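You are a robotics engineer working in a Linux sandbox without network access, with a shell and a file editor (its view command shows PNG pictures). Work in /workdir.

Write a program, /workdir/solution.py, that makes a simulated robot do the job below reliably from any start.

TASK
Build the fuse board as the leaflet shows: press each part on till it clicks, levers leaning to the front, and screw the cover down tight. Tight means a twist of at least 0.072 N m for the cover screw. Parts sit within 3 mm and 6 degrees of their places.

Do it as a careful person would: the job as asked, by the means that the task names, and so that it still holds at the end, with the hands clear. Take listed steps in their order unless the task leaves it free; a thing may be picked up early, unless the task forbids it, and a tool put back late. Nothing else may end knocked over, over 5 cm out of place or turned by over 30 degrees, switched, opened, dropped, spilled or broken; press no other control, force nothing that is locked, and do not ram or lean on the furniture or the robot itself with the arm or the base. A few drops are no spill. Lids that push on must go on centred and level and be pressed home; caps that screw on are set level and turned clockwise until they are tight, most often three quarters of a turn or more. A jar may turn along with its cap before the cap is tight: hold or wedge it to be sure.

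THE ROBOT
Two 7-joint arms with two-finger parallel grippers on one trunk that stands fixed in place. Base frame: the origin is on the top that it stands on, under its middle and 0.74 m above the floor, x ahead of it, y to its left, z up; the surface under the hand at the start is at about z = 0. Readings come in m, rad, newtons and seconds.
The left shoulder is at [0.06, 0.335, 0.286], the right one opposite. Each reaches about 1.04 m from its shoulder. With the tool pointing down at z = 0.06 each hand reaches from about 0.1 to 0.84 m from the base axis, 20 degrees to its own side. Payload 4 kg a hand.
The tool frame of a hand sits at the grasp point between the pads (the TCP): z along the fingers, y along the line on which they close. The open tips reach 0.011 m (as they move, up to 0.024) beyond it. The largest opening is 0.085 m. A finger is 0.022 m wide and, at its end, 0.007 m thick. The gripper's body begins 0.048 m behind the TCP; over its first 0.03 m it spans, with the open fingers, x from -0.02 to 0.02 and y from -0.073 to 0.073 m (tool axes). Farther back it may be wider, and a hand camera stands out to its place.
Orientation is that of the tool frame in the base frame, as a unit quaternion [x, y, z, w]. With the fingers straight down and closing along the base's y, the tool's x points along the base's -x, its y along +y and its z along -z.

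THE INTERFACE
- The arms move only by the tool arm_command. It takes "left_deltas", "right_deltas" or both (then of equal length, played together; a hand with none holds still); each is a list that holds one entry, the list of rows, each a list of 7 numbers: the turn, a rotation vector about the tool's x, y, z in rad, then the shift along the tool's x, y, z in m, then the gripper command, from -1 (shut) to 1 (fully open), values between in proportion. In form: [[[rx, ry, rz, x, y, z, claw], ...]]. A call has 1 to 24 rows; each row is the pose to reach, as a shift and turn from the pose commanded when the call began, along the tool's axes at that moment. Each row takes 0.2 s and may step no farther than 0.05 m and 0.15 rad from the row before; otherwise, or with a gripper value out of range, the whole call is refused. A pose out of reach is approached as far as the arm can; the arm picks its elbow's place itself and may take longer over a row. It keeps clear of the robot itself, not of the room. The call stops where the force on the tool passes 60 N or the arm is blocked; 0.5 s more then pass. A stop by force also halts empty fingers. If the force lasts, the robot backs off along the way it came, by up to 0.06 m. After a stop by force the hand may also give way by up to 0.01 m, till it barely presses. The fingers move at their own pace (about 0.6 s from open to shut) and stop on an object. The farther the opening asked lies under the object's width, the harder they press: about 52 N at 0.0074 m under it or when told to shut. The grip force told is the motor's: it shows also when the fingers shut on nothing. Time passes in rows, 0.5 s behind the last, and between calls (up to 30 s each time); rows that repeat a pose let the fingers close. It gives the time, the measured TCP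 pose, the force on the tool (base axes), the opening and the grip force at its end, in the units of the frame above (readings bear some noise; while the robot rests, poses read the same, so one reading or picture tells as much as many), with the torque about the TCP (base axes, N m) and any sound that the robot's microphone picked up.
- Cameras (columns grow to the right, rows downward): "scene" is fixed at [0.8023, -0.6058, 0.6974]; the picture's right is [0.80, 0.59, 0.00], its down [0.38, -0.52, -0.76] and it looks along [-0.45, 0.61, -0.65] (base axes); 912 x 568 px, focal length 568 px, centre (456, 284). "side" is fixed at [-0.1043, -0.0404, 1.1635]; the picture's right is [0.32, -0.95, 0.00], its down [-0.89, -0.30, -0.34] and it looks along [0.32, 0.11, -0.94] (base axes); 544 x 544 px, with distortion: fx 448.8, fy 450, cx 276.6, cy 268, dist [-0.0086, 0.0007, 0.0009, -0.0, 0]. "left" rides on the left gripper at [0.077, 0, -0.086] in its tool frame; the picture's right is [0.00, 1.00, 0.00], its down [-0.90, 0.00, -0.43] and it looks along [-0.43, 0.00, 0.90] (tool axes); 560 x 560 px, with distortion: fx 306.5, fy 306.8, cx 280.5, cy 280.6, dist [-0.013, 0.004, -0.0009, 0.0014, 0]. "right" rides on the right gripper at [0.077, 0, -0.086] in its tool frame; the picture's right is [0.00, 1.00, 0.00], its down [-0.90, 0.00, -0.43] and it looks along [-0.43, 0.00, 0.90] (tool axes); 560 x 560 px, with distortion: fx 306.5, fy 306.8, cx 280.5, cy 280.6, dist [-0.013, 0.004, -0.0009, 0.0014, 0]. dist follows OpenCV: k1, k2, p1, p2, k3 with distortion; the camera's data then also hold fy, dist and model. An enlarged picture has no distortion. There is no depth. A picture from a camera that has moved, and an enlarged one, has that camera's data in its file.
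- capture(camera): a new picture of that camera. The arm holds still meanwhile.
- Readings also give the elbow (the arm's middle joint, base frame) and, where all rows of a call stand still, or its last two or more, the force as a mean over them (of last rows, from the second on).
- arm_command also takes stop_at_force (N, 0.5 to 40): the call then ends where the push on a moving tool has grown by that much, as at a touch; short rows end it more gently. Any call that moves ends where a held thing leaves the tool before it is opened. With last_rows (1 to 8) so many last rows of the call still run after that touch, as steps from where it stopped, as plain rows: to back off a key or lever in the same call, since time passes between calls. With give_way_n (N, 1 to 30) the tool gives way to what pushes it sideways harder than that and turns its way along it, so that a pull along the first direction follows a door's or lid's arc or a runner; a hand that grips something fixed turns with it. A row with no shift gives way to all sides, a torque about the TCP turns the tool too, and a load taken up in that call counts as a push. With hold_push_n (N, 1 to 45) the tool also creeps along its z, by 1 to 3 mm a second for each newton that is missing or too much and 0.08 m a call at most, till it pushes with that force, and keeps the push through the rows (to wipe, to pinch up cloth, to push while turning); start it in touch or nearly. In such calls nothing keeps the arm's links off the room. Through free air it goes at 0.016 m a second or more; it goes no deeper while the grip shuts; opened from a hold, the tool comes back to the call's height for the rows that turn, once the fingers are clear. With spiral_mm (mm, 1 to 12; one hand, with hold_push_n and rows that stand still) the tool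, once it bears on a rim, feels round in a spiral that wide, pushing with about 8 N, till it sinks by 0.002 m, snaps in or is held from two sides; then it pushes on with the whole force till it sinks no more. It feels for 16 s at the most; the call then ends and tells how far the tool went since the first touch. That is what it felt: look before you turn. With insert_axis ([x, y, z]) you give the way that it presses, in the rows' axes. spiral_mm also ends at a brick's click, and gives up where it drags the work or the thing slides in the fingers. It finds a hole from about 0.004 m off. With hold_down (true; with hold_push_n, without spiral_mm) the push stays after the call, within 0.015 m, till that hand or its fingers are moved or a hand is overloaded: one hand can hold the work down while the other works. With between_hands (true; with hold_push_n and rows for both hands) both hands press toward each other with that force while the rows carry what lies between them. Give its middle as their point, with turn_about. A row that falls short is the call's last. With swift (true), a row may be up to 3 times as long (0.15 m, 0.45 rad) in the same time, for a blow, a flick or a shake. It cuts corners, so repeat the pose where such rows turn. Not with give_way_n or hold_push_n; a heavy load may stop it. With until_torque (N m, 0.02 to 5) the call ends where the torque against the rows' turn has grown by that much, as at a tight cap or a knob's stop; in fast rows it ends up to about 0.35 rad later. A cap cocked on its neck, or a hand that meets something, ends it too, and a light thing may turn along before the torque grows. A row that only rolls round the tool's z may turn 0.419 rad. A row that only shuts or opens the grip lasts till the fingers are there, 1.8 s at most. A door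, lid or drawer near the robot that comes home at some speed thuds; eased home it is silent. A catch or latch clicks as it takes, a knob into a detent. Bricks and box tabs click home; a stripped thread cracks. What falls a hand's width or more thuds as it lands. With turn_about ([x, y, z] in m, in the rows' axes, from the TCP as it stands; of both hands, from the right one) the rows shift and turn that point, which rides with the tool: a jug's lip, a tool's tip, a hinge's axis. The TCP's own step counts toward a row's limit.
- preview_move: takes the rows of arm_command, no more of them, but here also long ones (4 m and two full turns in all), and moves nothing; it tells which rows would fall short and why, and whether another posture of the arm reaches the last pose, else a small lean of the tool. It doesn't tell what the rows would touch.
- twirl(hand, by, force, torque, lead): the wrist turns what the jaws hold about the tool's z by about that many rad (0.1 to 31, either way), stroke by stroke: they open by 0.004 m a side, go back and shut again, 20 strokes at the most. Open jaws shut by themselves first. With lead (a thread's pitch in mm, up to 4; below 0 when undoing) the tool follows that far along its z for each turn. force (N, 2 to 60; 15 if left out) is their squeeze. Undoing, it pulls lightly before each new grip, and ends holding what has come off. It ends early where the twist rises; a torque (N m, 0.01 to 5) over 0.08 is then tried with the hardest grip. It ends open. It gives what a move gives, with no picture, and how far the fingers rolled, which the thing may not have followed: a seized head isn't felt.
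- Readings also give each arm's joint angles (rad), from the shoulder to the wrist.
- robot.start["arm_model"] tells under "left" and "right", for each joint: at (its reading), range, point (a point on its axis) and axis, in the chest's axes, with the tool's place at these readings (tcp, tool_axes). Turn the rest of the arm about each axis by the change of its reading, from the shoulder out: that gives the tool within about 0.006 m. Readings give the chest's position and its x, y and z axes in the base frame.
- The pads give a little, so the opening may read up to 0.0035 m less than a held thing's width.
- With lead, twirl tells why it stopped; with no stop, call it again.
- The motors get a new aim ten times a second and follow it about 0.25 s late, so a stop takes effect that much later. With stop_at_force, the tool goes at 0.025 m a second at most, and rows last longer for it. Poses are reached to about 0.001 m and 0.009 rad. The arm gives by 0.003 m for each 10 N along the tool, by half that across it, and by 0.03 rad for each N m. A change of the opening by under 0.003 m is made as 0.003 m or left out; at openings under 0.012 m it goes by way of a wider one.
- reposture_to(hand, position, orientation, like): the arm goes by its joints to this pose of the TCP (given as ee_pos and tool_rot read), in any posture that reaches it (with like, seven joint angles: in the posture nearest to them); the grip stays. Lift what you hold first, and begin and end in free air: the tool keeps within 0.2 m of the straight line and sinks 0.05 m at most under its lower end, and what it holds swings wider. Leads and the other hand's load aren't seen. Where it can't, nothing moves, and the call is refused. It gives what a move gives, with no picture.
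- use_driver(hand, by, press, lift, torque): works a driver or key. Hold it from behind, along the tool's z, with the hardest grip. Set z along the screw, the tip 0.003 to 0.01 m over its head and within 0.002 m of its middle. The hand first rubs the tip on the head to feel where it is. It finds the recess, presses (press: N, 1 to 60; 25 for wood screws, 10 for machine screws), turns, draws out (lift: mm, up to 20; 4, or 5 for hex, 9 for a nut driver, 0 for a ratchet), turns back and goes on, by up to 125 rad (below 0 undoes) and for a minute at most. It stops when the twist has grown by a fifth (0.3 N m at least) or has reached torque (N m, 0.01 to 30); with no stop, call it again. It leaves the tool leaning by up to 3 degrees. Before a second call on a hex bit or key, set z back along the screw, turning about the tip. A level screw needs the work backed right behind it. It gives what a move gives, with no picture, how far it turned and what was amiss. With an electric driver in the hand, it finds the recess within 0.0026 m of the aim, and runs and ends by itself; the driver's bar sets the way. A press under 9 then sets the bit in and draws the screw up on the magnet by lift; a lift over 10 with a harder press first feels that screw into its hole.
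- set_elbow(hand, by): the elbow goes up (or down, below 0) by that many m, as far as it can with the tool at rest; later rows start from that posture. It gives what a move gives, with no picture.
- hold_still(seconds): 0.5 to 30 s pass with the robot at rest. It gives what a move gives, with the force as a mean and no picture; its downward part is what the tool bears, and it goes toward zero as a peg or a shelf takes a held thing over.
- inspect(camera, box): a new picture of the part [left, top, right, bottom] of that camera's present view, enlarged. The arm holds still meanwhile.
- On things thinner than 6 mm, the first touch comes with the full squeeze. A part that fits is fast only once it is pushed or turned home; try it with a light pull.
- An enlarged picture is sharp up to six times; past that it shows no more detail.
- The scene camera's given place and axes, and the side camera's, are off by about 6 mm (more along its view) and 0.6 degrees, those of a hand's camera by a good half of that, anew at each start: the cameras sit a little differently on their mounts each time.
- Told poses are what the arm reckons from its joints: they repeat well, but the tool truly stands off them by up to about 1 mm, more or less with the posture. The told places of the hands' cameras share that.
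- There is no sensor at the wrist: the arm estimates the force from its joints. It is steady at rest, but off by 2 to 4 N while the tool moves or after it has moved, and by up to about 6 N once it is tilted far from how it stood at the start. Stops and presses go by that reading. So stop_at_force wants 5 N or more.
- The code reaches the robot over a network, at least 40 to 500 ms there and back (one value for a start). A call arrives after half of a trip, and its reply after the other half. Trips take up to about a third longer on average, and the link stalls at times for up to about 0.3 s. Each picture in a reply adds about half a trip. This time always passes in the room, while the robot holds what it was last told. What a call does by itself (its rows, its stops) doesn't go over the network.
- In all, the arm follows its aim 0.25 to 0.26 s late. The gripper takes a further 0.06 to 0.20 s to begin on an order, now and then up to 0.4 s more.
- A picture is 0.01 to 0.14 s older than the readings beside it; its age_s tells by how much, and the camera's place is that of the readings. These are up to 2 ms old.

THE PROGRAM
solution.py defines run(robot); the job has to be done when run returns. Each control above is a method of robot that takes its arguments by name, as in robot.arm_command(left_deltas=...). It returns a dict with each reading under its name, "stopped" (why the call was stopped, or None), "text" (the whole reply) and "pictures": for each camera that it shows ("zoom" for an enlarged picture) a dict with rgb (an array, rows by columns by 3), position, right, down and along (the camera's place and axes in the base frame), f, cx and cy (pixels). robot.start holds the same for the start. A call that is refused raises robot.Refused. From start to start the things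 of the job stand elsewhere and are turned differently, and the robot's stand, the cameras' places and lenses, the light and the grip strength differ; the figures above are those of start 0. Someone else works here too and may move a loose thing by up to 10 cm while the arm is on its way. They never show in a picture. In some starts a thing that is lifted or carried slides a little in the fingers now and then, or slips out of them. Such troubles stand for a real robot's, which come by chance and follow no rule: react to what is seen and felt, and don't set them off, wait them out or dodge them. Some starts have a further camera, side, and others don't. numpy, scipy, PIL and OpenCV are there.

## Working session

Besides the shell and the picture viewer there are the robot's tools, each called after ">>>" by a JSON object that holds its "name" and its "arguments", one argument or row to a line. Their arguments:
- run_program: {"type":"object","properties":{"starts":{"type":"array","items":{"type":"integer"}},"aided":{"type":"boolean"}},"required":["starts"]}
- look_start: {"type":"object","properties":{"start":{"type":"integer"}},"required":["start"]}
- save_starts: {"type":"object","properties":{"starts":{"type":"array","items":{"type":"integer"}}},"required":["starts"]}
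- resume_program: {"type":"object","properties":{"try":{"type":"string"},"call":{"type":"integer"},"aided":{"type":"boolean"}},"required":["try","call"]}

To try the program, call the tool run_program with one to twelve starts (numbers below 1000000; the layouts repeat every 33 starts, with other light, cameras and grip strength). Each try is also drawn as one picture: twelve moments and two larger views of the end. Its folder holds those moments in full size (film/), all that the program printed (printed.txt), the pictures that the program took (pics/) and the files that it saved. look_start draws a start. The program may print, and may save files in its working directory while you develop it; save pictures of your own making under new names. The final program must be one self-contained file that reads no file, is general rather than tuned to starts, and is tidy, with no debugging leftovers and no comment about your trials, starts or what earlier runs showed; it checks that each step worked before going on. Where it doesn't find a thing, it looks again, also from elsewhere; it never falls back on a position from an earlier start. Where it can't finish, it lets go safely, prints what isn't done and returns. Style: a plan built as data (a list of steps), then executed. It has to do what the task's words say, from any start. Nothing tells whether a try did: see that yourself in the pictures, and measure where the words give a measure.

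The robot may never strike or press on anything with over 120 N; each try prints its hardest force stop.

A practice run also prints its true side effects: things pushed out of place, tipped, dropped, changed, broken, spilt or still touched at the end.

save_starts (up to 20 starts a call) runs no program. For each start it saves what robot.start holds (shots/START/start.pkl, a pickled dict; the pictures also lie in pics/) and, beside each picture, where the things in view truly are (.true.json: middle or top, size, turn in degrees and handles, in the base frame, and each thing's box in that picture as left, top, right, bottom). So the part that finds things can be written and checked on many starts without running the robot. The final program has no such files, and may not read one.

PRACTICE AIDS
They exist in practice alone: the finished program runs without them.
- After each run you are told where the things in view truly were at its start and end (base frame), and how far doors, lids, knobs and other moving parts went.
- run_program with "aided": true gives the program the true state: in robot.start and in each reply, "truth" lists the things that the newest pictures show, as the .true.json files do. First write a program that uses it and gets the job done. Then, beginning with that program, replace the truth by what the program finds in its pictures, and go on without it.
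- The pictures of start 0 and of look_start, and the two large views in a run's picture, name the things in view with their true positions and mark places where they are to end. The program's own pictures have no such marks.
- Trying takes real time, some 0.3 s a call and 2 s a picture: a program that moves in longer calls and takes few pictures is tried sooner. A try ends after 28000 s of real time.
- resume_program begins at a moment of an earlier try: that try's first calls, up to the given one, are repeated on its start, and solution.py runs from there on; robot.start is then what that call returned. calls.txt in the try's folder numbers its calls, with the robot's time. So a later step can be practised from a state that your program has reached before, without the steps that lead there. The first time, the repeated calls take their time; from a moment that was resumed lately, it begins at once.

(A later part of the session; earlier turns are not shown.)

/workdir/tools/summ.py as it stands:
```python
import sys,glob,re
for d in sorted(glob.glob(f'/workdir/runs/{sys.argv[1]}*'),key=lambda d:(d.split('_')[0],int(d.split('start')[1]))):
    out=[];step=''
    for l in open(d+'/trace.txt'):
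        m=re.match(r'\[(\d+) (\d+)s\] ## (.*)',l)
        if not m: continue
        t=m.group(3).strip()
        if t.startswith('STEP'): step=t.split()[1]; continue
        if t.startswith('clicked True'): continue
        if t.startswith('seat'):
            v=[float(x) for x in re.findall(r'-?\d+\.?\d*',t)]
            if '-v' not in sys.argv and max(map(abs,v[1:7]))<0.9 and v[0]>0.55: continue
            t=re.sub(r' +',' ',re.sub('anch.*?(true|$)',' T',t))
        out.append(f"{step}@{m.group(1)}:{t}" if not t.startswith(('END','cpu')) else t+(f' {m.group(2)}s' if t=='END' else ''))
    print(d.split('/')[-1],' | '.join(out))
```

```bash
cd /workdir && python tools/summ.py 073 && grep -B14 -A8 "## dragged" runs/073_start458/trace.txt | cut -c1-200
```

```text
073_start458 2@101:the blue bar is not as it was | 2@109:no way to take the blue bar is found | 2@117:no way to take the blue bar is found | 2@129:dragged blue bar 2s | 2@137:no way to take the blue bar is found | 2@147:dragged blue bar 2s | 2@155:no way to take the blue bar is found | 2@167:dragged blue bar 2s | 2@172:no way to take the blue bar is found | END 546s | cpu 44 wall 319 mem 261
[117 324s] ##   no way to take the blue bar is found
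[118 326s]   l mv 2  [622.1 448.  535.7] F [-0.4 -1.2 -1.9] op 15.6 g 0.2
[119 327s]   r mv 2  [534.6 -12.2 174.2] F [ 0.9 -0.6  0.5] op 45.3 g 0.1
[119 327s]   approach 0.2s None
[120 334s]   l mv 2  [622.1 448.  535.7] F [-0.4 -1.3 -1.6] op 0.0 g 47.0
[121 337s]   r mv 11  [ 614.3 -221.9  301.6] F [ 1.3  0.1 -0.1] op 45.3 g 0.1 q [-0.1  0.8 -1.   1.1  0.9  1.6  0.5]
[122 340s]   r mv 11  [ 628.9 -428.   511.6] F [0.6 0.3 1.3] op 45.3 g 0.0 q [-0.7  0.4 -1.   1.   0.6  1.4 -0.2]
[123 341s]   r mv 2  [ 623.2 -447.3  535.9] F [1.2 0.1 0.8] op 45.3 g 0.1
[124 344s]   r reposture_to 0  [ 622.9 -447.7  535.7] F [1.  0.  0.4] op 45.3 g 0.0 q [-0.2  0.2 -0.   1.   0.   1.3  0. ]
[125 347s]   l mv 10  [577.  133.4 263.2] F [-2.5 -0.3 -0.3] op 0.0 g 46.4 q [ 0.1  0.5 -0.4  1.5  0.3  1.   0.4]
[126 349s]   l mv 7  [550.3 -56.  100.5] F [-1.3 -0.2 -0.5] op 0.0 g 46.1 q [ 0.5  1.  -0.5  1.1  0.4  1.2  0.7]
[127 354s]   l mv 24 {'stop_at_force': 5} [549.6 -55.3  53. ] F [-0.6  1.2 -0.1] op 0.0 g 46.4
[128 357s]   l mv 8 {'stop_at_force': 5} [550.7 -56.6  40.5] F [-1.3  1.5  3.3] op 0.0 g 47.5
[129 358s]   l mv 4  [550.6 -56.4  98.2] F [-1.3  0.5 -1.2] op 0.0 g 46.4
[129 358s] ## dragged blue bar 2s
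[130 362s]   l mv 13  [665.3 240.9 409.7] F [-0.5 -0.2 -0.6] op 0.0 g 46.3 q [-0.   0.5 -0.4  0.9  0.3  1.4  0.2]
[131 364s]   l mv 7  [622.8 448.3 536.1] F [-1.5 -2.4 -1.7] op 0.0 g 46.4 q [-0.3  0.3 -0.2  1.   0.1  1.3 -0.1]
[132 367s]   r mv 11  [ 505.6 -118.   281.8] F [0.2 0.9 0.4] op 45.3 g 0.1 q [ 0.3  0.4 -0.3  1.5  0.1  1.1 -0.1]
[133 368s]   r mv 2  [493.8 -88.1 259.8] F [ 1.   0.  -0.1] op 45.3 g 0.0
[134 368s]   look right 5
[134 368s]   find 0.3s blue bar:0.75@[550.1 -56.5   8. ]
[135 371s]   r mv 11  [531.1 -92.9 205. ] F [-0.4  1.6  1.2] op 45.3 g 0.2 q [ 0.2  0.6 -0.1  1.4 -0.3  1.1 -1. ]
[136 374s]   r mv 7  [549.7 -94.7 175.6] F [0.1 1.4 1.8] op 45.3 g 0.1 q [ 0.2  0.6  0.   1.6 -0.6  1.  -1.4]
--
[139 376s]   r mv 2  [549.6 -94.7 175.8] F [0.2 1.4 1.8] op 45.3 g 0.1
[139 376s]   route 1.4s NONE
[140 382s]   r mv 11  [ 610.3 -394.6  480.8] F [0.4 0.6 0.9] op 45.3 g 0.0 q [-0.   0.3  0.1  1.1  0.   1.3 -0.3]
[141 383s]   r mv 3  [ 621.8 -448.5  535.9] F [0.8 1.2 1.1] op 45.3 g 0.1
[141 383s]   route 1.0s NONE
[141 383s]   route 1.6s NONE
[141 383s]   route 1.3s NONE
[141 383s]   approach 5.8s None
[142 392s]   l mv 2  [623.1 447.9 535.7] F [-1.2 -2.2 -1.3] op 0.0 g 46.1
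[143 394s]   l mv 10  [574.6 132.6 263.2] F [-1.5  0.5 -1.2] op 0.0 g 46.4 q [ 0.4  0.5 -0.1  1.3  0.3  1.2 -1.7]
[144 396s]   l mv 7  [549.  -55.4 100.8] F [ 0.4  0.  -1.3] op 0.0 g 47.0 q [ 0.6  0.9 -0.1  1.1  0.1  1.2 -2.3]
[145 402s]   l mv 24 {'stop_at_force': 5} [549.2 -55.2  53.2] F [-1.4  1.4  1.2] op 0.0 g 46.8
[146 404s]   l mv 8 {'stop_at_force': 5} [549.4 -56.2  40.5] F [-1.7  1.6  2.8] op 0.0 g 47.1
[147 406s]   l mv 4  [549.2 -55.2  98.5] F [-2.  -0.2 -1.1] op 0.0 g 47.4
[147 406s] ## dragged blue bar 2s
[148 409s]   l mv 13  [594.6 247.1 410. ] F [-1.2 -0.8 -1.5] op 0.0 g 46.3 q [ 0.2  0.4 -0.2  1.2  0.3  1.4 -1.1]
[149 411s]   l mv 7  [621.2 448.6 536.5] F [-1.9 -2.3 -2.2] op 0.0 g 46.4 q [-0.3  0.3 -0.2  1.   0.1  1.3 -0. ]
[150 414s]   r mv 11  [ 504.6 -117.9  281.1] F [1.6 0.  1.2] op 45.3 g 0.0 q [ 0.3  0.4 -0.2  1.5  0.1  1.1 -0.1]
[151 415s]   r mv 2  [493.3 -88.  259.7] F [ 0.8 -0.3  0.3] op 45.3 g 0.0
[152 415s]   look right 7
[152 415s]   find 0.3s blue bar:0.74@[549.7 -56.6   8. ]
[153 418s]   r mv 11  [503.  -71.2 215.5] F [1.5 1.3 1.3] op 45.3 g 0.1 q [ 0.4  0.5 -0.4  1.6  0.6  1.   0.8]
[154 421s]   r mv 11  [510.7 -57.2 175.1] F [1.  0.9 0.1] op 45.3 g 0.0 q [ 0.3  0.5 -0.6  1.9  1.   0.7  1.6]
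--
[155 421s] ##   no way to take the blue bar is found
[156 423s]   l mv 2  [621.1 448.  536.4] F [-1.4 -2.  -1.9] op 0.0 g 47.0
[157 424s]   r mv 2  [510.8 -57.2 175.3] F [1.  0.8 0.1] op 45.3 g 0.1
[157 424s]   approach 0.2s None
[158 430s]   r mv 2  [510.8 -57.2 175.2] F [1.  0.9 0. ] op 0.0 g 45.3
[159 433s]   r mv 11  [522.9 -80.6 144.4] F [1.2 0.6 0.2] op 0.0 g 44.9 q [ 0.4  0.6 -0.3  1.7  0.7  0.8  0.6]
[160 436s]   r mv 11  [529.4 -84.  120.1] F [0.5 0.7 0.4] op 0.0 g 46.1 q [ 0.5  0.7 -0.1  1.6  0.3  0.9 -0.4]
[161 439s]   r mv 11  [543.2 -66.7 104.1] F [ 1.1 -0.4  0.1] op 0.0 g 45.5 q [ 0.7  0.8  0.2  1.4 -0.1  1.  -1.5]
[162 441s]   r mv 5  [549.4 -55.7 100.3] F [ 0.4 -0.2  0.1] op 0.0 g 45.5
[163 446s]   r mv 24 {'stop_at_force': 5} [549.4 -56.1  52.8] F [1.9 0.4 1.3] op 0.0 g 45.2
[164 449s]   r mv 8 {'stop_at_force': 5} [549.2 -55.4  39.4] F [-0.6  0.7  1.6] op 0.0 g 45.6 stopped in row 8 (right hand): the force on the tool changed by as much as was asked; the commanded pose n
[165 450s]   r mv 1  [549.6 -55.2  39.4] F [-1.2  0.5  4.6] op 0.0 g 47.4
[166 453s]   r mv 13 {'stop_at_force': 18} [ 537.8 -102.1   39.6] F [1.  3.7 2.5] op 0.0 g 47.8
[167 454s]   r mv 4  [ 536.3 -103.2   97.8] F [-0.3  1.2 -0.8] op 0.0 g 45.9
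[167 454s] ## dragged blue bar 2s
[168 457s]   r mv 12  [506.4 -93.1 211.3] F [ 1.7 -0.1  0. ] op 0.0 g 45.5 q [ 0.5  0.5 -0.   1.6  0.   1.  -0.6]
[169 459s]   r mv 6  [494.4 -87.8 260.3] F [ 1.   0.  -0.1] op 0.0 g 45.1
[170 459s]   look right 9
[170 459s]   find 0.3s blue bar:0.75@[ 537.4 -104.1    8. ]
[171 462s]   r mv 10  [ 552.9 -147.5  172.7] F [ 0.3  1.8 -1. ] op 0.0 g 45.2 q [ 0.1  0.8 -0.   1.2 -0.4  1.4 -0.5]
[172 462s]   look right 10
[172 462s]   find 0.6s blue bar:0.66@[ 537.6 -103.8    8. ]
[172 462s] ##   no way to take the blue bar is found
```

```bash
cd /workdir && cat tmp/cfg.txt && wc -l src/*.py && grep -n "def drag" -A45 src/j_hands.py
```

```text
dict(resume=('072_start458',2),until=3)
   216 src/a_geometry.py
   118 src/b_chain.py
   109 src/c_shapes.py
    43 src/c_shapes_robot.py
   155 src/d_vision.py
   197 src/d_vision_search.py
   131 src/e_things.py
   162 src/f_arm.py
   377 src/g_planner.py
    96 src/h_pilot.py
   307 src/i_scout.py
   238 src/j_hands.py
   299 src/k_fitter.py
    62 src/z_plan.py
  2510 total
169:    def drag(self, thing):
170-        """Draws a part out of a corner in which no grip has room."""
171-        for arm, path in itertools.islice(self.planner.drags(thing), 4):
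172-            arm.set_claw(0)
173-            if self.pilot.travel(arm, path[0], path):
174-                resting = arm.force
175-                if arm.feel(raised(arm.pose, -HOVER - 3 * MM), 5, 2 * MM):
176-                    arm.bear(8, resting)
177-                    arm.feel(pose((path[-1] - path[0])[:3, 3] * (1, 1, 0)) @ arm.pose, 2 * TOUCH)
178-                return arm.rise(HOVER)
179-
180-    def put_aside(self, arm, reserved=()):
181-        planner, thing = self.planner, arm.load
182-        everyway = planner.everyway(thing)
183-        if not resting_grip(thing, arm.grip):
184-            if meeting := planner.meeting(arm, thing, arm.grip, [hold for hold in everyway if resting_grip(thing, hold[1])]):
185-                self.hand_over(arm, meeting)
186-                arm = planner.other(arm)
187-        if (at := planner.stopover(arm, thing, arm.grip, everyway, reserved)) is not None:
188-            return self.set_down(arm, at)
189-        self.lay_down(arm)
190-        self.scout.search(thing)
191-
192-    def bring(self, thing, berth):
193-        """Ends with the thing held over its berth. Gives the arm, and the pose that the thing is to get."""
194-        planner = self.planner
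195-        for arm in planner.arms:
196-            if arm.load not in (None, thing):
197-                self.put_aside(arm)
198-        finishers, spare = planner.finishers(thing, berth), replace(berth, poses=berth.spares)
199-        for _ in range(12):
200-            if not (arm := self.holder(thing)):
201-                if hold := self.approach(thing, planner.first_holds(thing, finishers)):
202-                    self.pick(thing, *hold)
203-                elif not self.make_way(thing):
204-                    if planner.care == LEAST_CARE and thing.part:
205-                        self.drag(thing)
206-                    planner.care = max(planner.care - 0.3, LEAST_CARE)
207-                    self.scout.search(thing)
208-                    raise Snag(f"no way to take the {thing.name} is found")
209-            elif docking := planner.docking(arm, thing, arm.grip, berth) or planner.docking(arm, thing, arm.grip, spare):
210-                self.arrive(arm, berth.path(docking[1], arm.grip))
211-                self.check_load(arm)
212-                if planner.docking(arm, thing, arm.grip, replace(berth, poses=[docking[1]])):
213-                    return arm, docking[1]
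214-            elif meeting := planner.meeting(arm, thing, arm.grip, finishers):
```

```bash
cd /workdir && cat src/j_hands.py
```

```text
# ---------------------------------------------------------------- taking, passing on and setting down

LEAST_CARE = 0.4                    # the share of the usual distances that is kept in any case
TOUCH = 9                           # newtons by which the push grows when the hand meets something


class Hands:
    """Gets a thing into the grip that its berth calls for."""

    def __init__(self, planner, pilot, scout):
        self.planner, self.pilot, self.scout = planner, pilot, scout

    def holder(self, thing):
        return next((arm for arm in self.planner.arms if arm.load is thing), None)

    def arrive(self, arm, path, alone=True):
        """Brings the tool to the start of a short path that it has to follow next."""
        if not self.pilot.travel(arm, path[0], path, alone):
            raise Snag(f"no route for the {arm.side} arm")

    def see_load(self, arm):
        """Looks at what a hand holds. Gives the view, and whether the thing could be made out in it."""
        thing, before = arm.load, arm.load.middle
        if not arm.grips(arm.grip):
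            raise Snag(f"the {thing.name} is no longer held as it was")
        view = self.scout.look(arm)
        support = 1 if thing.small else self.scout.sense_load(arm, view)
        return view, support > (0.45 if np.linalg.norm(thing.middle - before) < 6 * MM else 0.58)

    def check_load(self, arm):
        """The same in free air, where a thing that can't be made out is laid down to be taken anew. Gives the view."""
        thing, (view, clear) = arm.load, self.see_load(arm)
        if not clear:
            arm.play([arm.pose] * 2)
            if arm.grips(arm.grip):
                self.lay_down(arm)
                self.scout.search(thing)
            raise Snag(f"the {thing.name} can't be made out in the hand")
        return view

    def approach(self, thing, holds):
        """Brings a hand over a thing for the first of the (arm, grip) that has a route, and gives that pair or None."""
        for arm, grip in itertools.islice(holds, 6):
            path, arm.claw = descent(thing.pose @ grip.pose), grip.ready
            if self.pilot.travel(arm, path[0], path):
                return arm, grip
        return None

    def pick(self, thing, arm, grip):
        """Takes the thing over which the hand hovers."""
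        for _ in range(3):
            before = thing.pose
            if not self.scout.respot(arm, thing):
                self.scout.search(thing)
            if thing.small and before[2, 2] * thing.pose[2, 2] > 0.99:      # on end, it is the same all round
                thing.pose = pose(thing.pose[:3, 3], before[:3, :3])
            distance, angle = gap(before, thing.pose)
            tool = thing.pose @ grip.pose
            if gap(arm.pose, raised(tool, HOVER))[0] > 0.02 or angle > 0.3 or self.planner.fits(arm, thing, thing.pose, grip) == math.inf:
                raise Snag(f"the {thing.name} is not as it was")
            arm.go(raised(tool, HOVER))
            if distance < 5 * MM:
                break
        if arm.feel(tool, TOUCH) and arm.pose[2, 3] > tool[2, 3] + 2.5 * MM:
            arm.go(raised(tool, HOVER))
            raise Snag(f"the hand met something over the {thing.name}")
        if thing.small and abs(thing.pose[2, 2]) < 0.5:                     # lying, it is so low that the fingertips have to touch down
            arm.feel(raised(tool, -2.5 * MM), 5, 1.2 * MM)
        arm.set_claw(0)
        if not arm.grips(grip):
            width = arm.opening
            arm.set_claw(max(grip.ready, width + SLACK))
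            arm.go(raised(tool, HOVER))
            self.scout.search(thing)
            raise Snag(f"the fingers shut to {width:.0f} mm at the {thing.name}")
        place = thing.pose
        arm.hold(thing, grip)
        if stopped := arm.play(line(arm.pose, raised(arm.pose, HOVER), 0.012)):
            if arm.grips(grip):
                arm.feel(tool, TOUCH)
                self.let_go(arm, grip.ready, place)
            raise Snag(f"the {thing.name} wasn't lifted: {stopped}")
        thing.nest, thing.home = None, place if thing.home is None else thing.home
        self.check_load(arm)

    def let_go(self, arm, opening, at):
        """Leaves the held thing at a pose, and rises clear of it."""
        thing = arm.load
        arm.hold(None, None)
        thing.pose = at
        arm.set_claw(opening)
        arm.rise(HOVER)

    def set_down(self, arm, at):
        """Sets the held thing on the bench."""
        thing = arm.load
        self.arrive(arm, descent(at @ arm.grip.pose))
        self.scout.review(self.check_load(arm), thing)
        tool = at @ arm.grip.pose
        if not self.scout.vacant(thing, at) or gripper_shape(arm.grip.width).lowest(tool) < 0:
            raise Snag(f"the {thing.name} can't be set down as planned")
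        arm.go(raised(tool, HOVER))
        resting = arm.force
        if not arm.feel(raised(tool, 6 * MM), TOUCH):
            arm.feel(raised(tool, -3 * MM), 5, 1.2 * MM)
        if arm.pose[2, 3] > tool[2, 3] + 5 * MM:
            arm.go(raised(tool, HOVER))
            raise Snag(f"something is under the {thing.name}")
        arm.ease(resting)
        self.let_go(arm, arm.grip.ready, at)
        if thing.small or not self.scout.respot(arm, thing):
            self.scout.search(thing)

    def sink(self, arm, tool):
        """Goes down toward a pose till what the hand holds touches something, and leaves it there."""
        resting = arm.force
        arm.feel(tool, 6)
        arm.ease(resting)
        self.let_go(arm, FULL_OPENING, arm.load.pose)

    def lay_down(self, arm):
        """Lowers what a hand holds, however it sits there, till it touches a free part of the bench, and lets go."""
        thing = arm.load
        for tool in itertools.islice(self.planner.clearings(arm), 5):
            top = raised(tool, thing.shape.radius + HOVER)
            if np.allclose(tool[:2], arm.pose[:2]) or self.pilot.travel(arm, top, through([top, tool])):
                return self.sink(arm, tool)
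        raise Stuck(f"there is no place to set the {thing.name} down")

    def hand_over(self, giver, meeting):
        thing, taker, grip = giver.load, self.planner.other(giver), meeting.grip
        self.arrive(giver, advance(meeting.pose @ giver.grip.pose)[::-1])
        taker.claw = grip.ready
        self.arrive(taker, advance(thing.pose @ grip.pose), alone=False)
        giver.play([giver.pose])
        self.check_load(giver)
        if not self.planner.compatible(giver.grip, grip, 2 * SNUG):
            raise Snag(f"the {thing.name} has slid too far to be handed over")
        frame, starts = pose(thing.middle, taker.pose[:3, :3]), steps(x=(-3.5, 0, 3.5), y=(-3, 0, 3))
        seen = best_fit(thing.shape, thing.pose, [self.scout.look(taker)], frame, np.repeat([1.5 * MM, 0.01], 3), starts, ())
        tool = seen.pose @ grip.pose
        taker.go(clear := tool @ shift(z=-STANDOFF))
        if not taker.feel(tool, TOUCH):
            taker.set_claw(0)
        if taker.claw or not taker.grips(grip):
            taker.set_claw(grip.ready)
            taker.go(clear)
            raise Snag(f"the {taker.side} hand didn't get hold of the {thing.name}")
        giver.set_claw(giver.grip.ready)
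        giver.hold(None, None)
        taker.hold(thing, grip)
        giver.go(giver.pose @ shift(z=-STANDOFF), 0.015)

    def make_way(self, thing):
        """Moves a part that keeps the hands from a thing to a free place. Tells whether there was one that could be moved."""
        planner = self.planner
        for blocker, reserved in planner.blockers(thing):
            everyway = planner.everyway(blocker)
            holds = ((arm, grip) for arm, grip, _ in itertools.islice(planner.holds(blocker, blocker.pose, everyway), 10)
                     if not resting_grip(blocker, grip) or planner.stopover(arm, blocker, grip, everyway, reserved) is not None)
            if hold := self.approach(blocker, holds):
                self.pick(blocker, *hold)
                self.put_aside(hold[0], reserved)
                return True
        return False

    def drag(self, thing):
        """Draws a part out of a corner in which no grip has room."""
        for arm, path in itertools.islice(self.planner.drags(thing), 4):
            arm.set_claw(0)
            if self.pilot.travel(arm, path[0], path):
                resting = arm.force
                if arm.feel(raised(arm.pose, -HOVER - 3 * MM), 5, 2 * MM):
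                    arm.bear(8, resting)
                    arm.feel(pose((path[-1] - path[0])[:3, 3] * (1, 1, 0)) @ arm.pose, 2 * TOUCH)
                return arm.rise(HOVER)

    def put_aside(self, arm, reserved=()):
        planner, thing = self.planner, arm.load
        everyway = planner.everyway(thing)
        if not resting_grip(thing, arm.grip):
            if meeting := planner.meeting(arm, thing, arm.grip, [hold for hold in everyway if resting_grip(thing, hold[1])]):
                self.hand_over(arm, meeting)
                arm = planner.other(arm)
        if (at := planner.stopover(arm, thing, arm.grip, everyway, reserved)) is not None:
            return self.set_down(arm, at)
        self.lay_down(arm)
        self.scout.search(thing)

    def bring(self, thing, berth):
        """Ends with the thing held over its berth. Gives the arm, and the pose that the thing is to get."""
        planner = self.planner
        for arm in planner.arms:
            if arm.load not in (None, thing):
                self.put_aside(arm)
        finishers, spare = planner.finishers(thing, berth), replace(berth, poses=berth.spares)
        for _ in range(12):
            if not (arm := self.holder(thing)):
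                if hold := self.approach(thing, planner.first_holds(thing, finishers)):
                    self.pick(thing, *hold)
                elif not self.make_way(thing):
                    if planner.care == LEAST_CARE and thing.part:
                        self.drag(thing)
                    planner.care = max(planner.care - 0.3, LEAST_CARE)
                    self.scout.search(thing)
                    raise Snag(f"no way to take the {thing.name} is found")
            elif docking := planner.docking(arm, thing, arm.grip, berth) or planner.docking(arm, thing, arm.grip, spare):
                self.arrive(arm, berth.path(docking[1], arm.grip))
                self.check_load(arm)
                if planner.docking(arm, thing, arm.grip, replace(berth, poses=[docking[1]])):
                    return arm, docking[1]
            elif meeting := planner.meeting(arm, thing, arm.grip, finishers):
                self.hand_over(arm, meeting)
            elif (at := planner.stopover(arm, thing, arm.grip, finishers)) is not None \
                    or (at := planner.stopover(arm, thing, arm.grip, planner.passers(thing, finishers))) is not None:
                self.set_down(arm, at)
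            else:
                self.put_aside(arm)
        raise Snag(f"the {thing.name} doesn't get into a good grip")

    def take_stock(self):
        """After a snag: notes where it came, and finds out whether what was held still is."""
        for arm in self.planner.arms:
            if arm.errand is not None:
                arm.shunned.append((arm.errand, SETBACK))
        for arm in self.planner.arms:
            arm.play([arm.pose] * 2)
            if (thing := arm.load) and not arm.grips(arm.grip):
                if arm.opening > 3:
                    self.lay_down(arm)
                arm.hold(None, None)
                arm.set_claw(FULL_OPENING)
                self.scout.search(thing)
        for thing in self.planner.things:
            if thing.pose is None and self.planner.bench is not None:
                self.scout.search(thing)
```

```bash
cd /workdir && cat src/g_planner.py
```

```text
# ---------------------------------------------------------------- planning

HOVER = 0.06                        # how far above a grip the hand arrives and leaves
STANDOFF = 0.075                    # the same, along the tool, where two hands meet
SNUG, ROOMY = 1.0 * MM, 18 * MM
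SETBACK = 1.0                       # what it costs to go again where things went wrong
DETOUR = 2.5                        # what it costs to change the grip on the way
DRAG = 0.05                         # how far a thing is drawn out of a tight corner
SLACK = 7                           # mm by which the fingers open to let go in a tight place
MEETING_ROOM = np.array([[0.28, -0.2, 0.16], [0.5, 0.2, 0.36]])


@dataclass
class Berth:
    """Where a thing is to go."""
    poses: list                     # any of these will do
    way: np.ndarray                 # the offsets from it by which the thing comes, from the top down
    lean: float                     # how far the tool may lean there
    roll: float = 0.0               # how far the thing has to be turned there; one that isn't turned is let go
    spares: list = ()               # poses to fall back on where the thing doesn't sit in the hand quite as planned

    def path(self, at, grip):
        """The tool's poses as it brings the thing to one of the berth's."""
        rolled = [at @ turn(-Z * angle) @ grip.pose for angle in np.arange(0.25, self.roll + 0.25, 0.25)]
        return np.array([*through([pose(offset) @ at @ grip.pose for offset in (*self.way, np.zeros(3))]), *rolled])


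@dataclass
class Meeting:
    pose: np.ndarray                # of the thing, in the air
    grip: Grip                      # of the hand that takes it


def through(corners, step=0.012):
    return np.concatenate([corners[:1], *(line(A, B, step) for A, B in itertools.pairwise(corners))])


def from_above(tool):
    """Whether the fingers point down enough, and shut level enough, to work on the bench."""
    return tool[2, 2] < -0.4 and abs(tool[2, 1]) < 0.4


def workable(rest, grip):
    """Whether a grip suits a thing that lies on the bench in a certain way."""
    return from_above(tool := rest @ grip.pose) and gripper_shape(grip.width).lowest(tool) > 0


def resting_grip(thing, grip):
    """Whether a thing in a grip can be set down in one of the ways in which it usually lies."""
    return any(from_above(rest @ grip.pose) for rest in thing.rests)


def descent(tool):
    return through([raised(tool, HOVER), tool])


def advance(tool):
    return through([tool @ shift(z=-STANDOFF), tool])


def sweep(chain, knots):
    """The tool's poses, half a row apart, as the joints go evenly from knot to knot and pause at each."""
    poses, shares = [], np.linspace(0, 1, 60)
    for a, b in itertools.pairwise(knots):
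        dense = chain.tool(a + shares[:, None] * (b - a))
        shifts = np.linalg.norm(np.diff(dense[:, :3, 3], axis=0), axis=1) / ROW_SHIFT
        turns = np.linalg.norm(np.diff(dense[:, :3, :3], axis=0), axis=(1, 2)) / math.sqrt(2) / ROW_TURN
        progress = np.cumsum([0, *np.maximum(shifts, turns) + 1e-9])
        even = np.interp(np.linspace(0, progress[-1], 2 * math.ceil(progress[-1]) + 1)[1:], progress, shares)
        poses += list(chain.tool(a + np.append(even, [1, 1])[:, None] * (b - a)))
    return np.array(poses)


def straight(corners):
    """The same along straight lines."""
    poses = []
    for A, B in itertools.pairwise(corners):
        count = 2 * len(line(A, B, ROW_SHIFT, ROW_TURN))
        poses += [between(A, B, min(1, (i + 1) / count)) for i in range(count + 2)]
    return np.array(poses)


class Planner:
    """Knows what stands where, and finds grips, places and routes that touch nothing."""

    def __init__(self, arms, box, things, fixtures):
        self.arms, self.box, self.things, self.fixtures = arms, box, things, fixtures
        self.floor = 0.0            # the hands stay above it
        self.bench = None           # the sides of an area that is known to be bench
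        self.care = 1.0             # the share of the usual distances that is kept; less where nothing else will do
        self.padding = PADDING      # round the other arm, for routes
        self.random = np.random.default_rng(0)

    def other(self, arm):
        return self.arms[1 - self.arms.index(arm)]

    def bodies(self, *without):
        return self.fixtures + [(thing.bulk or thing.shape, thing.pose) for thing in self.things
                                if thing.pose is not None and thing not in without and not (thing.nest and thing.nest[0] in without)]

    def room(self, shape, poses, bodies, limit):
        return np.minimum(shape.clearance(poses, bodies, limit), shape.lowest(poses) - self.floor)

    @staticmethod
    def links_clear(arm, postures, bodies, room):
        """Whether the links keep clear of the bodies, and the hand and wrist of their own arm."""
        foot, (upper, frames), fore, wrist = arm.links(postures)
        gaps = [shape.clearance(at, bodies, room) for shape, at in ((upper, frames), fore, wrist)] + [wrist[0].lowest(wrist[1])]
        for shape, at in (wrist, (gripper_shape(60), arm.chain.tool(postures))):
            gaps += [shape.clearance(at, [foot], room), shape.clearance(np.linalg.inv(frames) @ at, [(upper, np.eye(4))], room)]
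        return np.min(gaps) >= room

    def stance(self, arm, path, bodies, easy=False):
        """Postures in which the arm can go along a short path, or None. Easy ones are well away from the joints' ends."""
        postures, costs = (values[0] for values in arm.chain.postures(path[:1]))
        for k in np.argsort(costs)[:1 if easy else 5]:
            if np.isfinite(costs[k]) and (along := arm.chain.follow(arm.chain.settle(postures[k], path[0]), path)) is not None:
                if arm.chain.room(along).min() > 0.3 * easy and self.links_clear(arm, along[[0, -1]], bodies, 20 * MM * self.care):
                    return along
        return None

    def reaches(self, arm, path, *without, busy=(), easy=False):
        """Whether an arm can go along a short path, with the other one parked or where it is busy."""
        other = self.other(arm)
        busy = busy or other.links(other.parked, PADDING)
        return gripper_shape(60).clearance(path[[0, -1]], busy, ROOMY).min() > 10 * MM * self.care \
            and self.stance(arm, path, self.bodies(*without) + busy, easy) is not None

    @staticmethod
    def ranked(arm, tools, costs):
        """The reachable ones of many tool poses as (cost, index), the easiest first."""
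        if not len(tools):
            return []
        costs = costs + arm.chain.postures(tools)[1].min(1) + 2.5 * (1 + tools[:, 2, 2])
        for T, cost in arm.shunned:
            costs[(np.abs(tools - T)[:, :2, 3].max(1) < 0.03) & (np.abs(tools - T)[:, :3, :3].max((1, 2)) < 0.3)] += cost
        return [(costs[k], k) for k in np.argsort(costs) if np.isfinite(costs[k])]

    # ------------------------------------------------------------ taking and setting down

    def fits(self, arm, thing, at, grip):
        """What it costs, for want of room or of strength, to take or leave a thing at a pose; infinite where it can't be done."""
        tool, bodies = at @ grip.pose, self.bodies(thing)
        wide, shut, path = gripper_shape(grip.ready), gripper_shape(grip.width), descent(tool)
        doubt = 2 * SNUG if grip is arm.grip and not thing.small else 0        # of a grip that has been measured
        if min(shut.lowest(tool), wide.lowest(tool), wide.clearance(path, [(thing.shape, at)], 2 * SNUG).min() + doubt) < SNUG:
            return math.inf
        room = min(wide.clearance(path, bodies, ROOMY).min(), shut.clearance(tool[None], bodies, ROOMY).min())
        if room < SNUG * (1 if thing.small else 2.5 * self.care) or not self.reaches(arm, path, thing):
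            return math.inf
        return 0.6 * (1 - room / ROOMY) ** 2 + arm.chain.burden(tool, thing.mass)

    def everyway(self, thing):
        """All (arm, grip, cost) that there are for a thing."""
        return [(arm, grip, grip.cost) for arm in self.arms for grip in thing.grips]

    def holds(self, thing, at, choices):
        """Those of the (arm, grip, cost) that can take a thing at a pose, about the best first."""
        queue = []
        for arm in self.arms:
            own = [(grip, cost) for who, grip, cost in choices if who is arm and from_above(at @ grip.pose)]
            tools = at @ np.array([grip.pose for grip, _ in own]).reshape(-1, 4, 4)
            queue += [(cost, id(arm), k, False, arm, own[k][0]) for cost, k in self.ranked(arm, tools, [cost for _, cost in own])]
        while queue:
            queue.sort()
            cost, *order, checked, arm, grip = queue.pop(0)
            if checked:
                yield arm, grip, cost
            elif np.isfinite(extra := self.fits(arm, thing, at, grip)):
                queue.append((cost + extra, *order, True, arm, grip))

    def docking(self, arm, thing, grip, berth):
        """The cost of bringing a thing in a grip to its berth, and the pose it then has; None where it can't be done."""
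        targets = np.array([T for T in berth.poses if (T @ grip.pose)[2, 2] < -math.cos(berth.lean)]).reshape(-1, 4, 4)
        bodies = self.bodies(thing)
        for cost, k in self.ranked(arm, targets @ grip.pose, 0.0):
            tool, path = targets[k] @ grip.pose, berth.path(targets[k], grip)
            if self.room(gripper_shape(grip.width), path, bodies, SNUG).min() < SNUG:
                continue
            if not berth.roll and self.room(gripper_shape(grip.width + SLACK), descent(tool), bodies, SNUG).min() < SNUG:
                continue
            if self.reaches(arm, path, thing, easy=berth.roll > 0):
                return cost + 5 * (1 + tool[2, 2]), targets[k]
        return None

    def finishers(self, thing, berth):
        """All (arm, grip, cost) with which a thing can go to its berth."""
        return [(arm, grip, grip.cost + found[0]) for arm in self.arms for grip in thing.grips
                if (found := self.docking(arm, thing, grip, berth))]

    def spots(self, thing, rest):
        """Free poses on the bench, as an array."""
        near = self.bodies(thing) + [arm.links(arm.q)[0] for arm in self.arms]
        places = grid(*(np.arange(low, high, 0.035) for low, high in BENCH.T), [0])
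        places = places[(places[:, :2] @ self.bench[:, :2].T + self.bench[:, 2]).max(1) < 0]
        places = places[np.min([shape.distance(apply(inv(T), places + 0.01 * Z)) for shape, T in near], axis=0) > 0.04]
        poses = np.array([pose(place) @ spun @ rest for place in places for spun in ROUND[::2]]).reshape(-1, 4, 4)
        corners = grid(*zip(thing.shape.low, thing.shape.high)) @ poses[:, :2, :3].transpose(0, 2, 1) + poses[:, None, :2, 3]
        return poses[(corners @ self.bench[:, :2].T + self.bench[:, 2]).max((1, 2)) < 0]

    def stopover(self, arm, thing, grip, takers, reserved=()):
        """A free pose on the bench, outside reserved room, at which an arm can leave a thing for one of the takers; or None."""
        poses, costs, bodies = [], [], [*self.bodies(thing), *reserved]
        for rest in thing.rests:
            able = sorted((t for t in takers if workable(rest, t[1])), key=lambda t: t[2] + 2.5 * (rest @ t[1].pose)[2, 2])
            if able and workable(rest, grip):
                poses += list(spots := self.spots(thing, rest))
                costs += list(np.min([who.chain.postures(spots @ theirs.pose)[1].min(1) + cost for taker in self.arms
                                      for who, theirs, cost in [t for t in able if t[0] is taker][:2]], axis=0))
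        poses = np.array(poses).reshape(-1, 4, 4)
        costs = np.add(costs, 1.5 * np.linalg.norm(poses[:, :2, 3] - thing.pose[:2, 3], axis=1))
        free = (poses[k] for _, k in self.ranked(arm, poses @ grip.pose, costs)
                if thing.shape.clearance(poses[k:k + 1], bodies, 0.025)[0] >= 0.025)
        return next((at for at in itertools.islice(free, 150)
                     if self.fits(arm, thing, at, grip) < 0.1 and next(self.holds(thing, at, takers), None)), None)

    def clearings(self, arm):
        """Poses of the tool, just above the bench, with room all round for what it holds; first the place that it came from."""
        thing, hand, bodies = arm.load, gripper_shape(FULL_OPENING), self.bodies(arm.load)
        tips = gripper_shape(arm.grip.width)
        places = self.spots(thing, UPRIGHT)
        if thing.seen:
            origin = apply(thing.seen.pose, thing.shape.middle) * (1, 1, 0)
            if np.linalg.norm(thing.middle[:2] - origin[:2]) < 0.03:
                yield raised(arm.pose, 3 * MM - tips.lowest(arm.pose))
            places = np.concatenate([places, pose(origin) @ np.array([turn(Z * yaw_of(thing.seen.pose)) @ spun for spun in ROUND[::6]])])
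        tools = raised(places @ turn(X * math.pi), tips.high[2] + 3 * MM)
        ranks = self.ranked(arm, tools, 3 * np.linalg.norm(tools[:, :2, 3] - arm.pose[:2, 3], axis=1))
        for margin, (_, k) in itertools.product((0.04, 0.008), ranks):
            load = tools[k] @ inv(arm.grip.pose)
            load = raised(load, -thing.shape.lowest(load))
            if min(2 * hand.clearance(tools[k:k + 1], bodies, margin)[0], thing.shape.clearance(load[None], bodies, margin)[0]) >= margin:
                if self.reaches(arm, descent(tools[k]), thing):
                    yield tools[k]

    def passers(self, thing, finishers):
        """All (arm, grip, cost) with which a thing can be set down for one of the finishers; failing those, handed to one."""
        rests = [rest for rest in thing.rests if any(workable(rest, grip) for _, grip, _ in finishers)]
        return [hold for hold in self.everyway(thing) if any(workable(rest, hold[1]) for rest in rests)] \
            or [(arm, grip, cost) for arm, grip, cost in self.everyway(thing)
                if any(who is not arm and self.compatible(grip, theirs, 4 * SNUG) for who, theirs, _ in finishers)]

    @staticmethod
    def compatible(one, two, room):
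        """Whether each of two hands can come to its grip on a thing, and leave it, while the other one holds."""
        gaps = (gripper_shape(moving.ready).clearance(advance(moving.pose), [(gripper_shape(still.width), still.pose)], room)
                for moving, still in ((one, two), (two, one)))
        return all(along.min() >= room for along in gaps)

    def meeting(self, giver, thing, grip, takers):
        """How the other arm can take a thing over in the air in one of the takers' grips; or None."""
        taker, hand = self.other(giver), gripper_shape(grip.ready)
        options = [(theirs, cost) for who, theirs, cost in sorted(takers, key=lambda t: t[2])
                   if who is taker and self.compatible(grip, theirs, 4 * SNUG)][:4]
        if thing.small or not options:
            return None
        count, bodies = 1500, self.bodies(thing)
        poses = np.tile(np.eye(4), (count, 1, 1))
        poses[:, :3, :3], poses[:, :3, 3] = Rotation.random(count, self.random).as_matrix(), self.random.uniform(*MEETING_ROOM, (count, 3))
        poses = poses @ pose(-thing.shape.middle)
        poses = poses[(poses @ grip.pose)[:, 2, 2] < -0.1]
        costs = giver.chain.postures(poses @ grip.pose)[1].min(1) + 2.5 * (poses @ grip.pose)[:, 2, 2] + 3 * poses[:, 2, 3]
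        costs += self.box.shape.beyond(apply(inv(self.box.pose), poses[:, :3, 3] * (1, 1, 0))) < 0.04
        ranks = sorted((cost, k, i) for i, (theirs, own) in enumerate(options)
                       for cost, k in self.ranked(taker, poses @ theirs.pose, costs + own))
        for _, k, i in ranks[:60]:
            theirs = options[i][0]
            leaving, coming = advance(poses[k] @ grip.pose)[::-1], advance(poses[k] @ theirs.pose)
            if min(self.room(shape, at, bodies, 0.04).min() for shape, at in
                   ((hand, leaving), (gripper_shape(theirs.ready), coming), (thing.shape, poses[k:k + 1]))) < 0.04:
                continue
            if (along := self.stance(giver, leaving, bodies + [(gripper_shape(theirs.width), coming[-1])])) is not None:
                if self.stance(taker, coming, bodies + giver.links(along[0], PADDING) + [(hand, leaving[0])]) is not None:
                    return Meeting(poses[k], theirs)
        return None

    def first_holds(self, thing, finishers):
        """Arms and grips to take a thing with, the best first: those that can finish, or pass it on to one that can."""
        direct = list(itertools.islice(self.holds(thing, thing.pose, finishers), 4))
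        every = (self.holds(thing, thing.pose, [(arm, grip, grip.cost + DETOUR) for grip in thing.grips]) for arm in self.arms)
        hopeless = []
        for arm, grip, cost in heapq.merge(*(itertools.islice(holds, 6) for holds in every), key=lambda hold: hold[2]):
            while direct and direct[0][2] < cost + DETOUR / 2:
                yield direct.pop(0)[:2]
            if self.meeting(arm, thing, grip, finishers) or self.stopover(arm, thing, grip, finishers) is not None:
                yield arm, grip
            else:
                hopeless.append((arm, grip))
        yield from [hold[:2] for hold in direct] + hopeless

    def blockers(self, thing):
        """Loose parts that keep the hands from a thing, alone or with a second one; each with the room that a hand needs there."""
        parts = [other for other in self.things
                 if other.loose and other.part and not other.small and other is not thing and other.pose is not None]
        near = sorted(parts, key=lambda other: np.linalg.norm(other.middle - thing.middle) - other.shape.radius)[:4]
        for gone in (*itertools.combinations(near, 1), *itertools.permutations(near, 2)):
            without = copy(self)
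            without.things = [kept for kept in self.things if kept not in gone]
            for _, grip, _ in itertools.islice(without.holds(thing, thing.pose, self.everyway(thing)), 1):
                yield gone[0], [(gripper_shape(FULL_OPENING), thing.pose @ grip.pose)]

    def drags(self, thing):
        """Ways to draw a thing out of a corner with shut fingertips on its top, the best first: (arm, the tool's path)."""
        tips, shape, skin = gripper_shape(0), thing.shape, apply(thing.pose, thing.shape.skin)
        bodies = self.bodies(thing) + [arm.links(arm.q, PADDING)[0] for arm in self.arms]
        length = thing.pose[:3, np.argmax(shape.high - shape.low)] * (shape.high - shape.middle).max()

        def gain(way):
            room = shape.clearance(np.array([pose(share * way + 3 * MM * Z) @ thing.pose for share in (0.5, 1)]), bodies, DRAG).mean()
            overhang = max(*self.bench[:, :2] @ (thing.middle + way)[:2] + self.bench[:, 2], 0)
            return room - overhang + DRAG / 4 * any(self.holds(thing, pose(way) @ thing.pose, self.everyway(thing)))

        for way in sorted(DRAG * ROUND[:, :3, 0], key=gain, reverse=True)[:8]:
            tools, costs = [], []
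            for share, lean, spun in itertools.product((0, -0.9, 0.9), (0, 20, 40), ROUND[::2]):
                spot = thing.middle + share * length
                reach = np.linalg.norm((skin - spot)[:, :2], axis=1)
                tool = pose(spot) @ turn(unit(np.cross(Z, way)) * lean * DEG) @ spun @ turn(X * math.pi) @ shift(z=-tips.high[2])
                tools.append(raised(tool, skin[reach < reach.min() + 8 * MM, 2].max() - tips.lowest(tool)))
                costs.append(abs(share))
            for _, i, k in sorted((cost, i, k) for i, arm in enumerate(self.arms) for cost, k in self.ranked(arm, np.array(tools), costs)):
                path = through([raised(tools[k], HOVER), tools[k], pose(way) @ tools[k]])
                if tips.clearance(path, bodies, 3 * SNUG).min() >= 3 * SNUG and self.reaches(self.arms[i], path, thing):
                    yield self.arms[i], path

    # ------------------------------------------------------------ routes

    def route(self, arm, goal, then=()):
        """Rows that take the tool to goal in a posture from which it can go on along then; or None."""
        chain, hand = arm.chain, gripper_shape(round(max(arm.opening, arm.claw)))
        moving = [(hand, np.eye(4))] + ([(arm.load.shape, inv(arm.grip.pose))] if arm.load else [])
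        bodies = self.bodies(arm.load) + self.other(arm).bodies(self.padding)
        postures, costs = (values[0] for values in chain.postures(goal[None]))
        order = np.argsort(costs + 0.04 * ((postures - arm.q) ** 2).sum(1))
        ends = (chain.settle(postures[k], goal) for k in order if np.isfinite(costs[k]))
        ends = list(itertools.islice((end for end in ends if chain.follow(end, np.array([goal, *then])) is not None), 3))

        def above(T, level):
            """The pose, if any, straight above T at which all that moves is as high as level."""
            short = level - min(shape.lowest(T @ at) for shape, at in moving)
            return [raised(T, short)] if short > 0.01 else []

        def lifted(q, level, aside=(0, 0)):
            for T in above(chain.tool(q), level):
                along = chain.follow(q, line(chain.tool(q), shift(*aside) @ T, 0.04))
                yield q - 0.3 * np.eye(7)[1] * chain.signs if along is None else along[-1]

        def candidates():
            for level in (0.0, 0.13, 0.2, 0.3, 0.44):
                yield straight([arm.pose, *above(arm.pose, level), *above(goal, level), goal])
                for end in ends:
                    yield sweep(chain, [arm.q, *lifted(arm.q, level), *lifted(end, level), end])
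            for end in ends * 20:
                first, last = (lifted(q, self.random.uniform(0.1, 0.35), self.random.normal(0, 0.06, 2)) for q in (arm.q, end))
                detour = [(arm.q + end + arm.parked) / 3 + self.random.normal(0, 0.4, 7)][:self.random.integers(2)]
                yield sweep(chain, [arm.q, *first, *detour, *last, end])

        def crowding(path):
            """A cost for passing close to things; infinite where it is too close."""
            rooms = np.min([self.room(shape, path @ at, bodies, ROOMY) for shape, at in moving], axis=0)
            wanted = np.minimum(*(min(room, 4 * MM) - 2 * MM + 0.2 * np.linalg.norm((path - T)[:, :3] * (0.05, 0.05, 0.05, 1), axis=(1, 2))
                                  for T, room in ((arm.pose, rooms[0]), (goal, max(rooms[-1], 0)))))
            if np.any(rooms < np.minimum(wanted, wanted / 2).clip(max=6 * MM)):
                return math.inf
            return 3 * (np.minimum(wanted, ROOMY) - rooms).max().clip(0) / ROOMY

        best, least = None, math.inf
        for tried, path in enumerate(candidates()):
            if least < costs.min() + 0.5 + 0.05 * tried:
                break
            cost = 0.003 * len(path) + crowding(path)
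            if cost < least and (along := chain.follow(arm.q, np.array([*path, *then]))) is not None:
                if (cost := cost + chain.strain(along[len(path) - 1])) < least and self.links_clear(arm, along[1::2], bodies, 8 * MM):
                    best, least = path[1::2], cost
        return best
```

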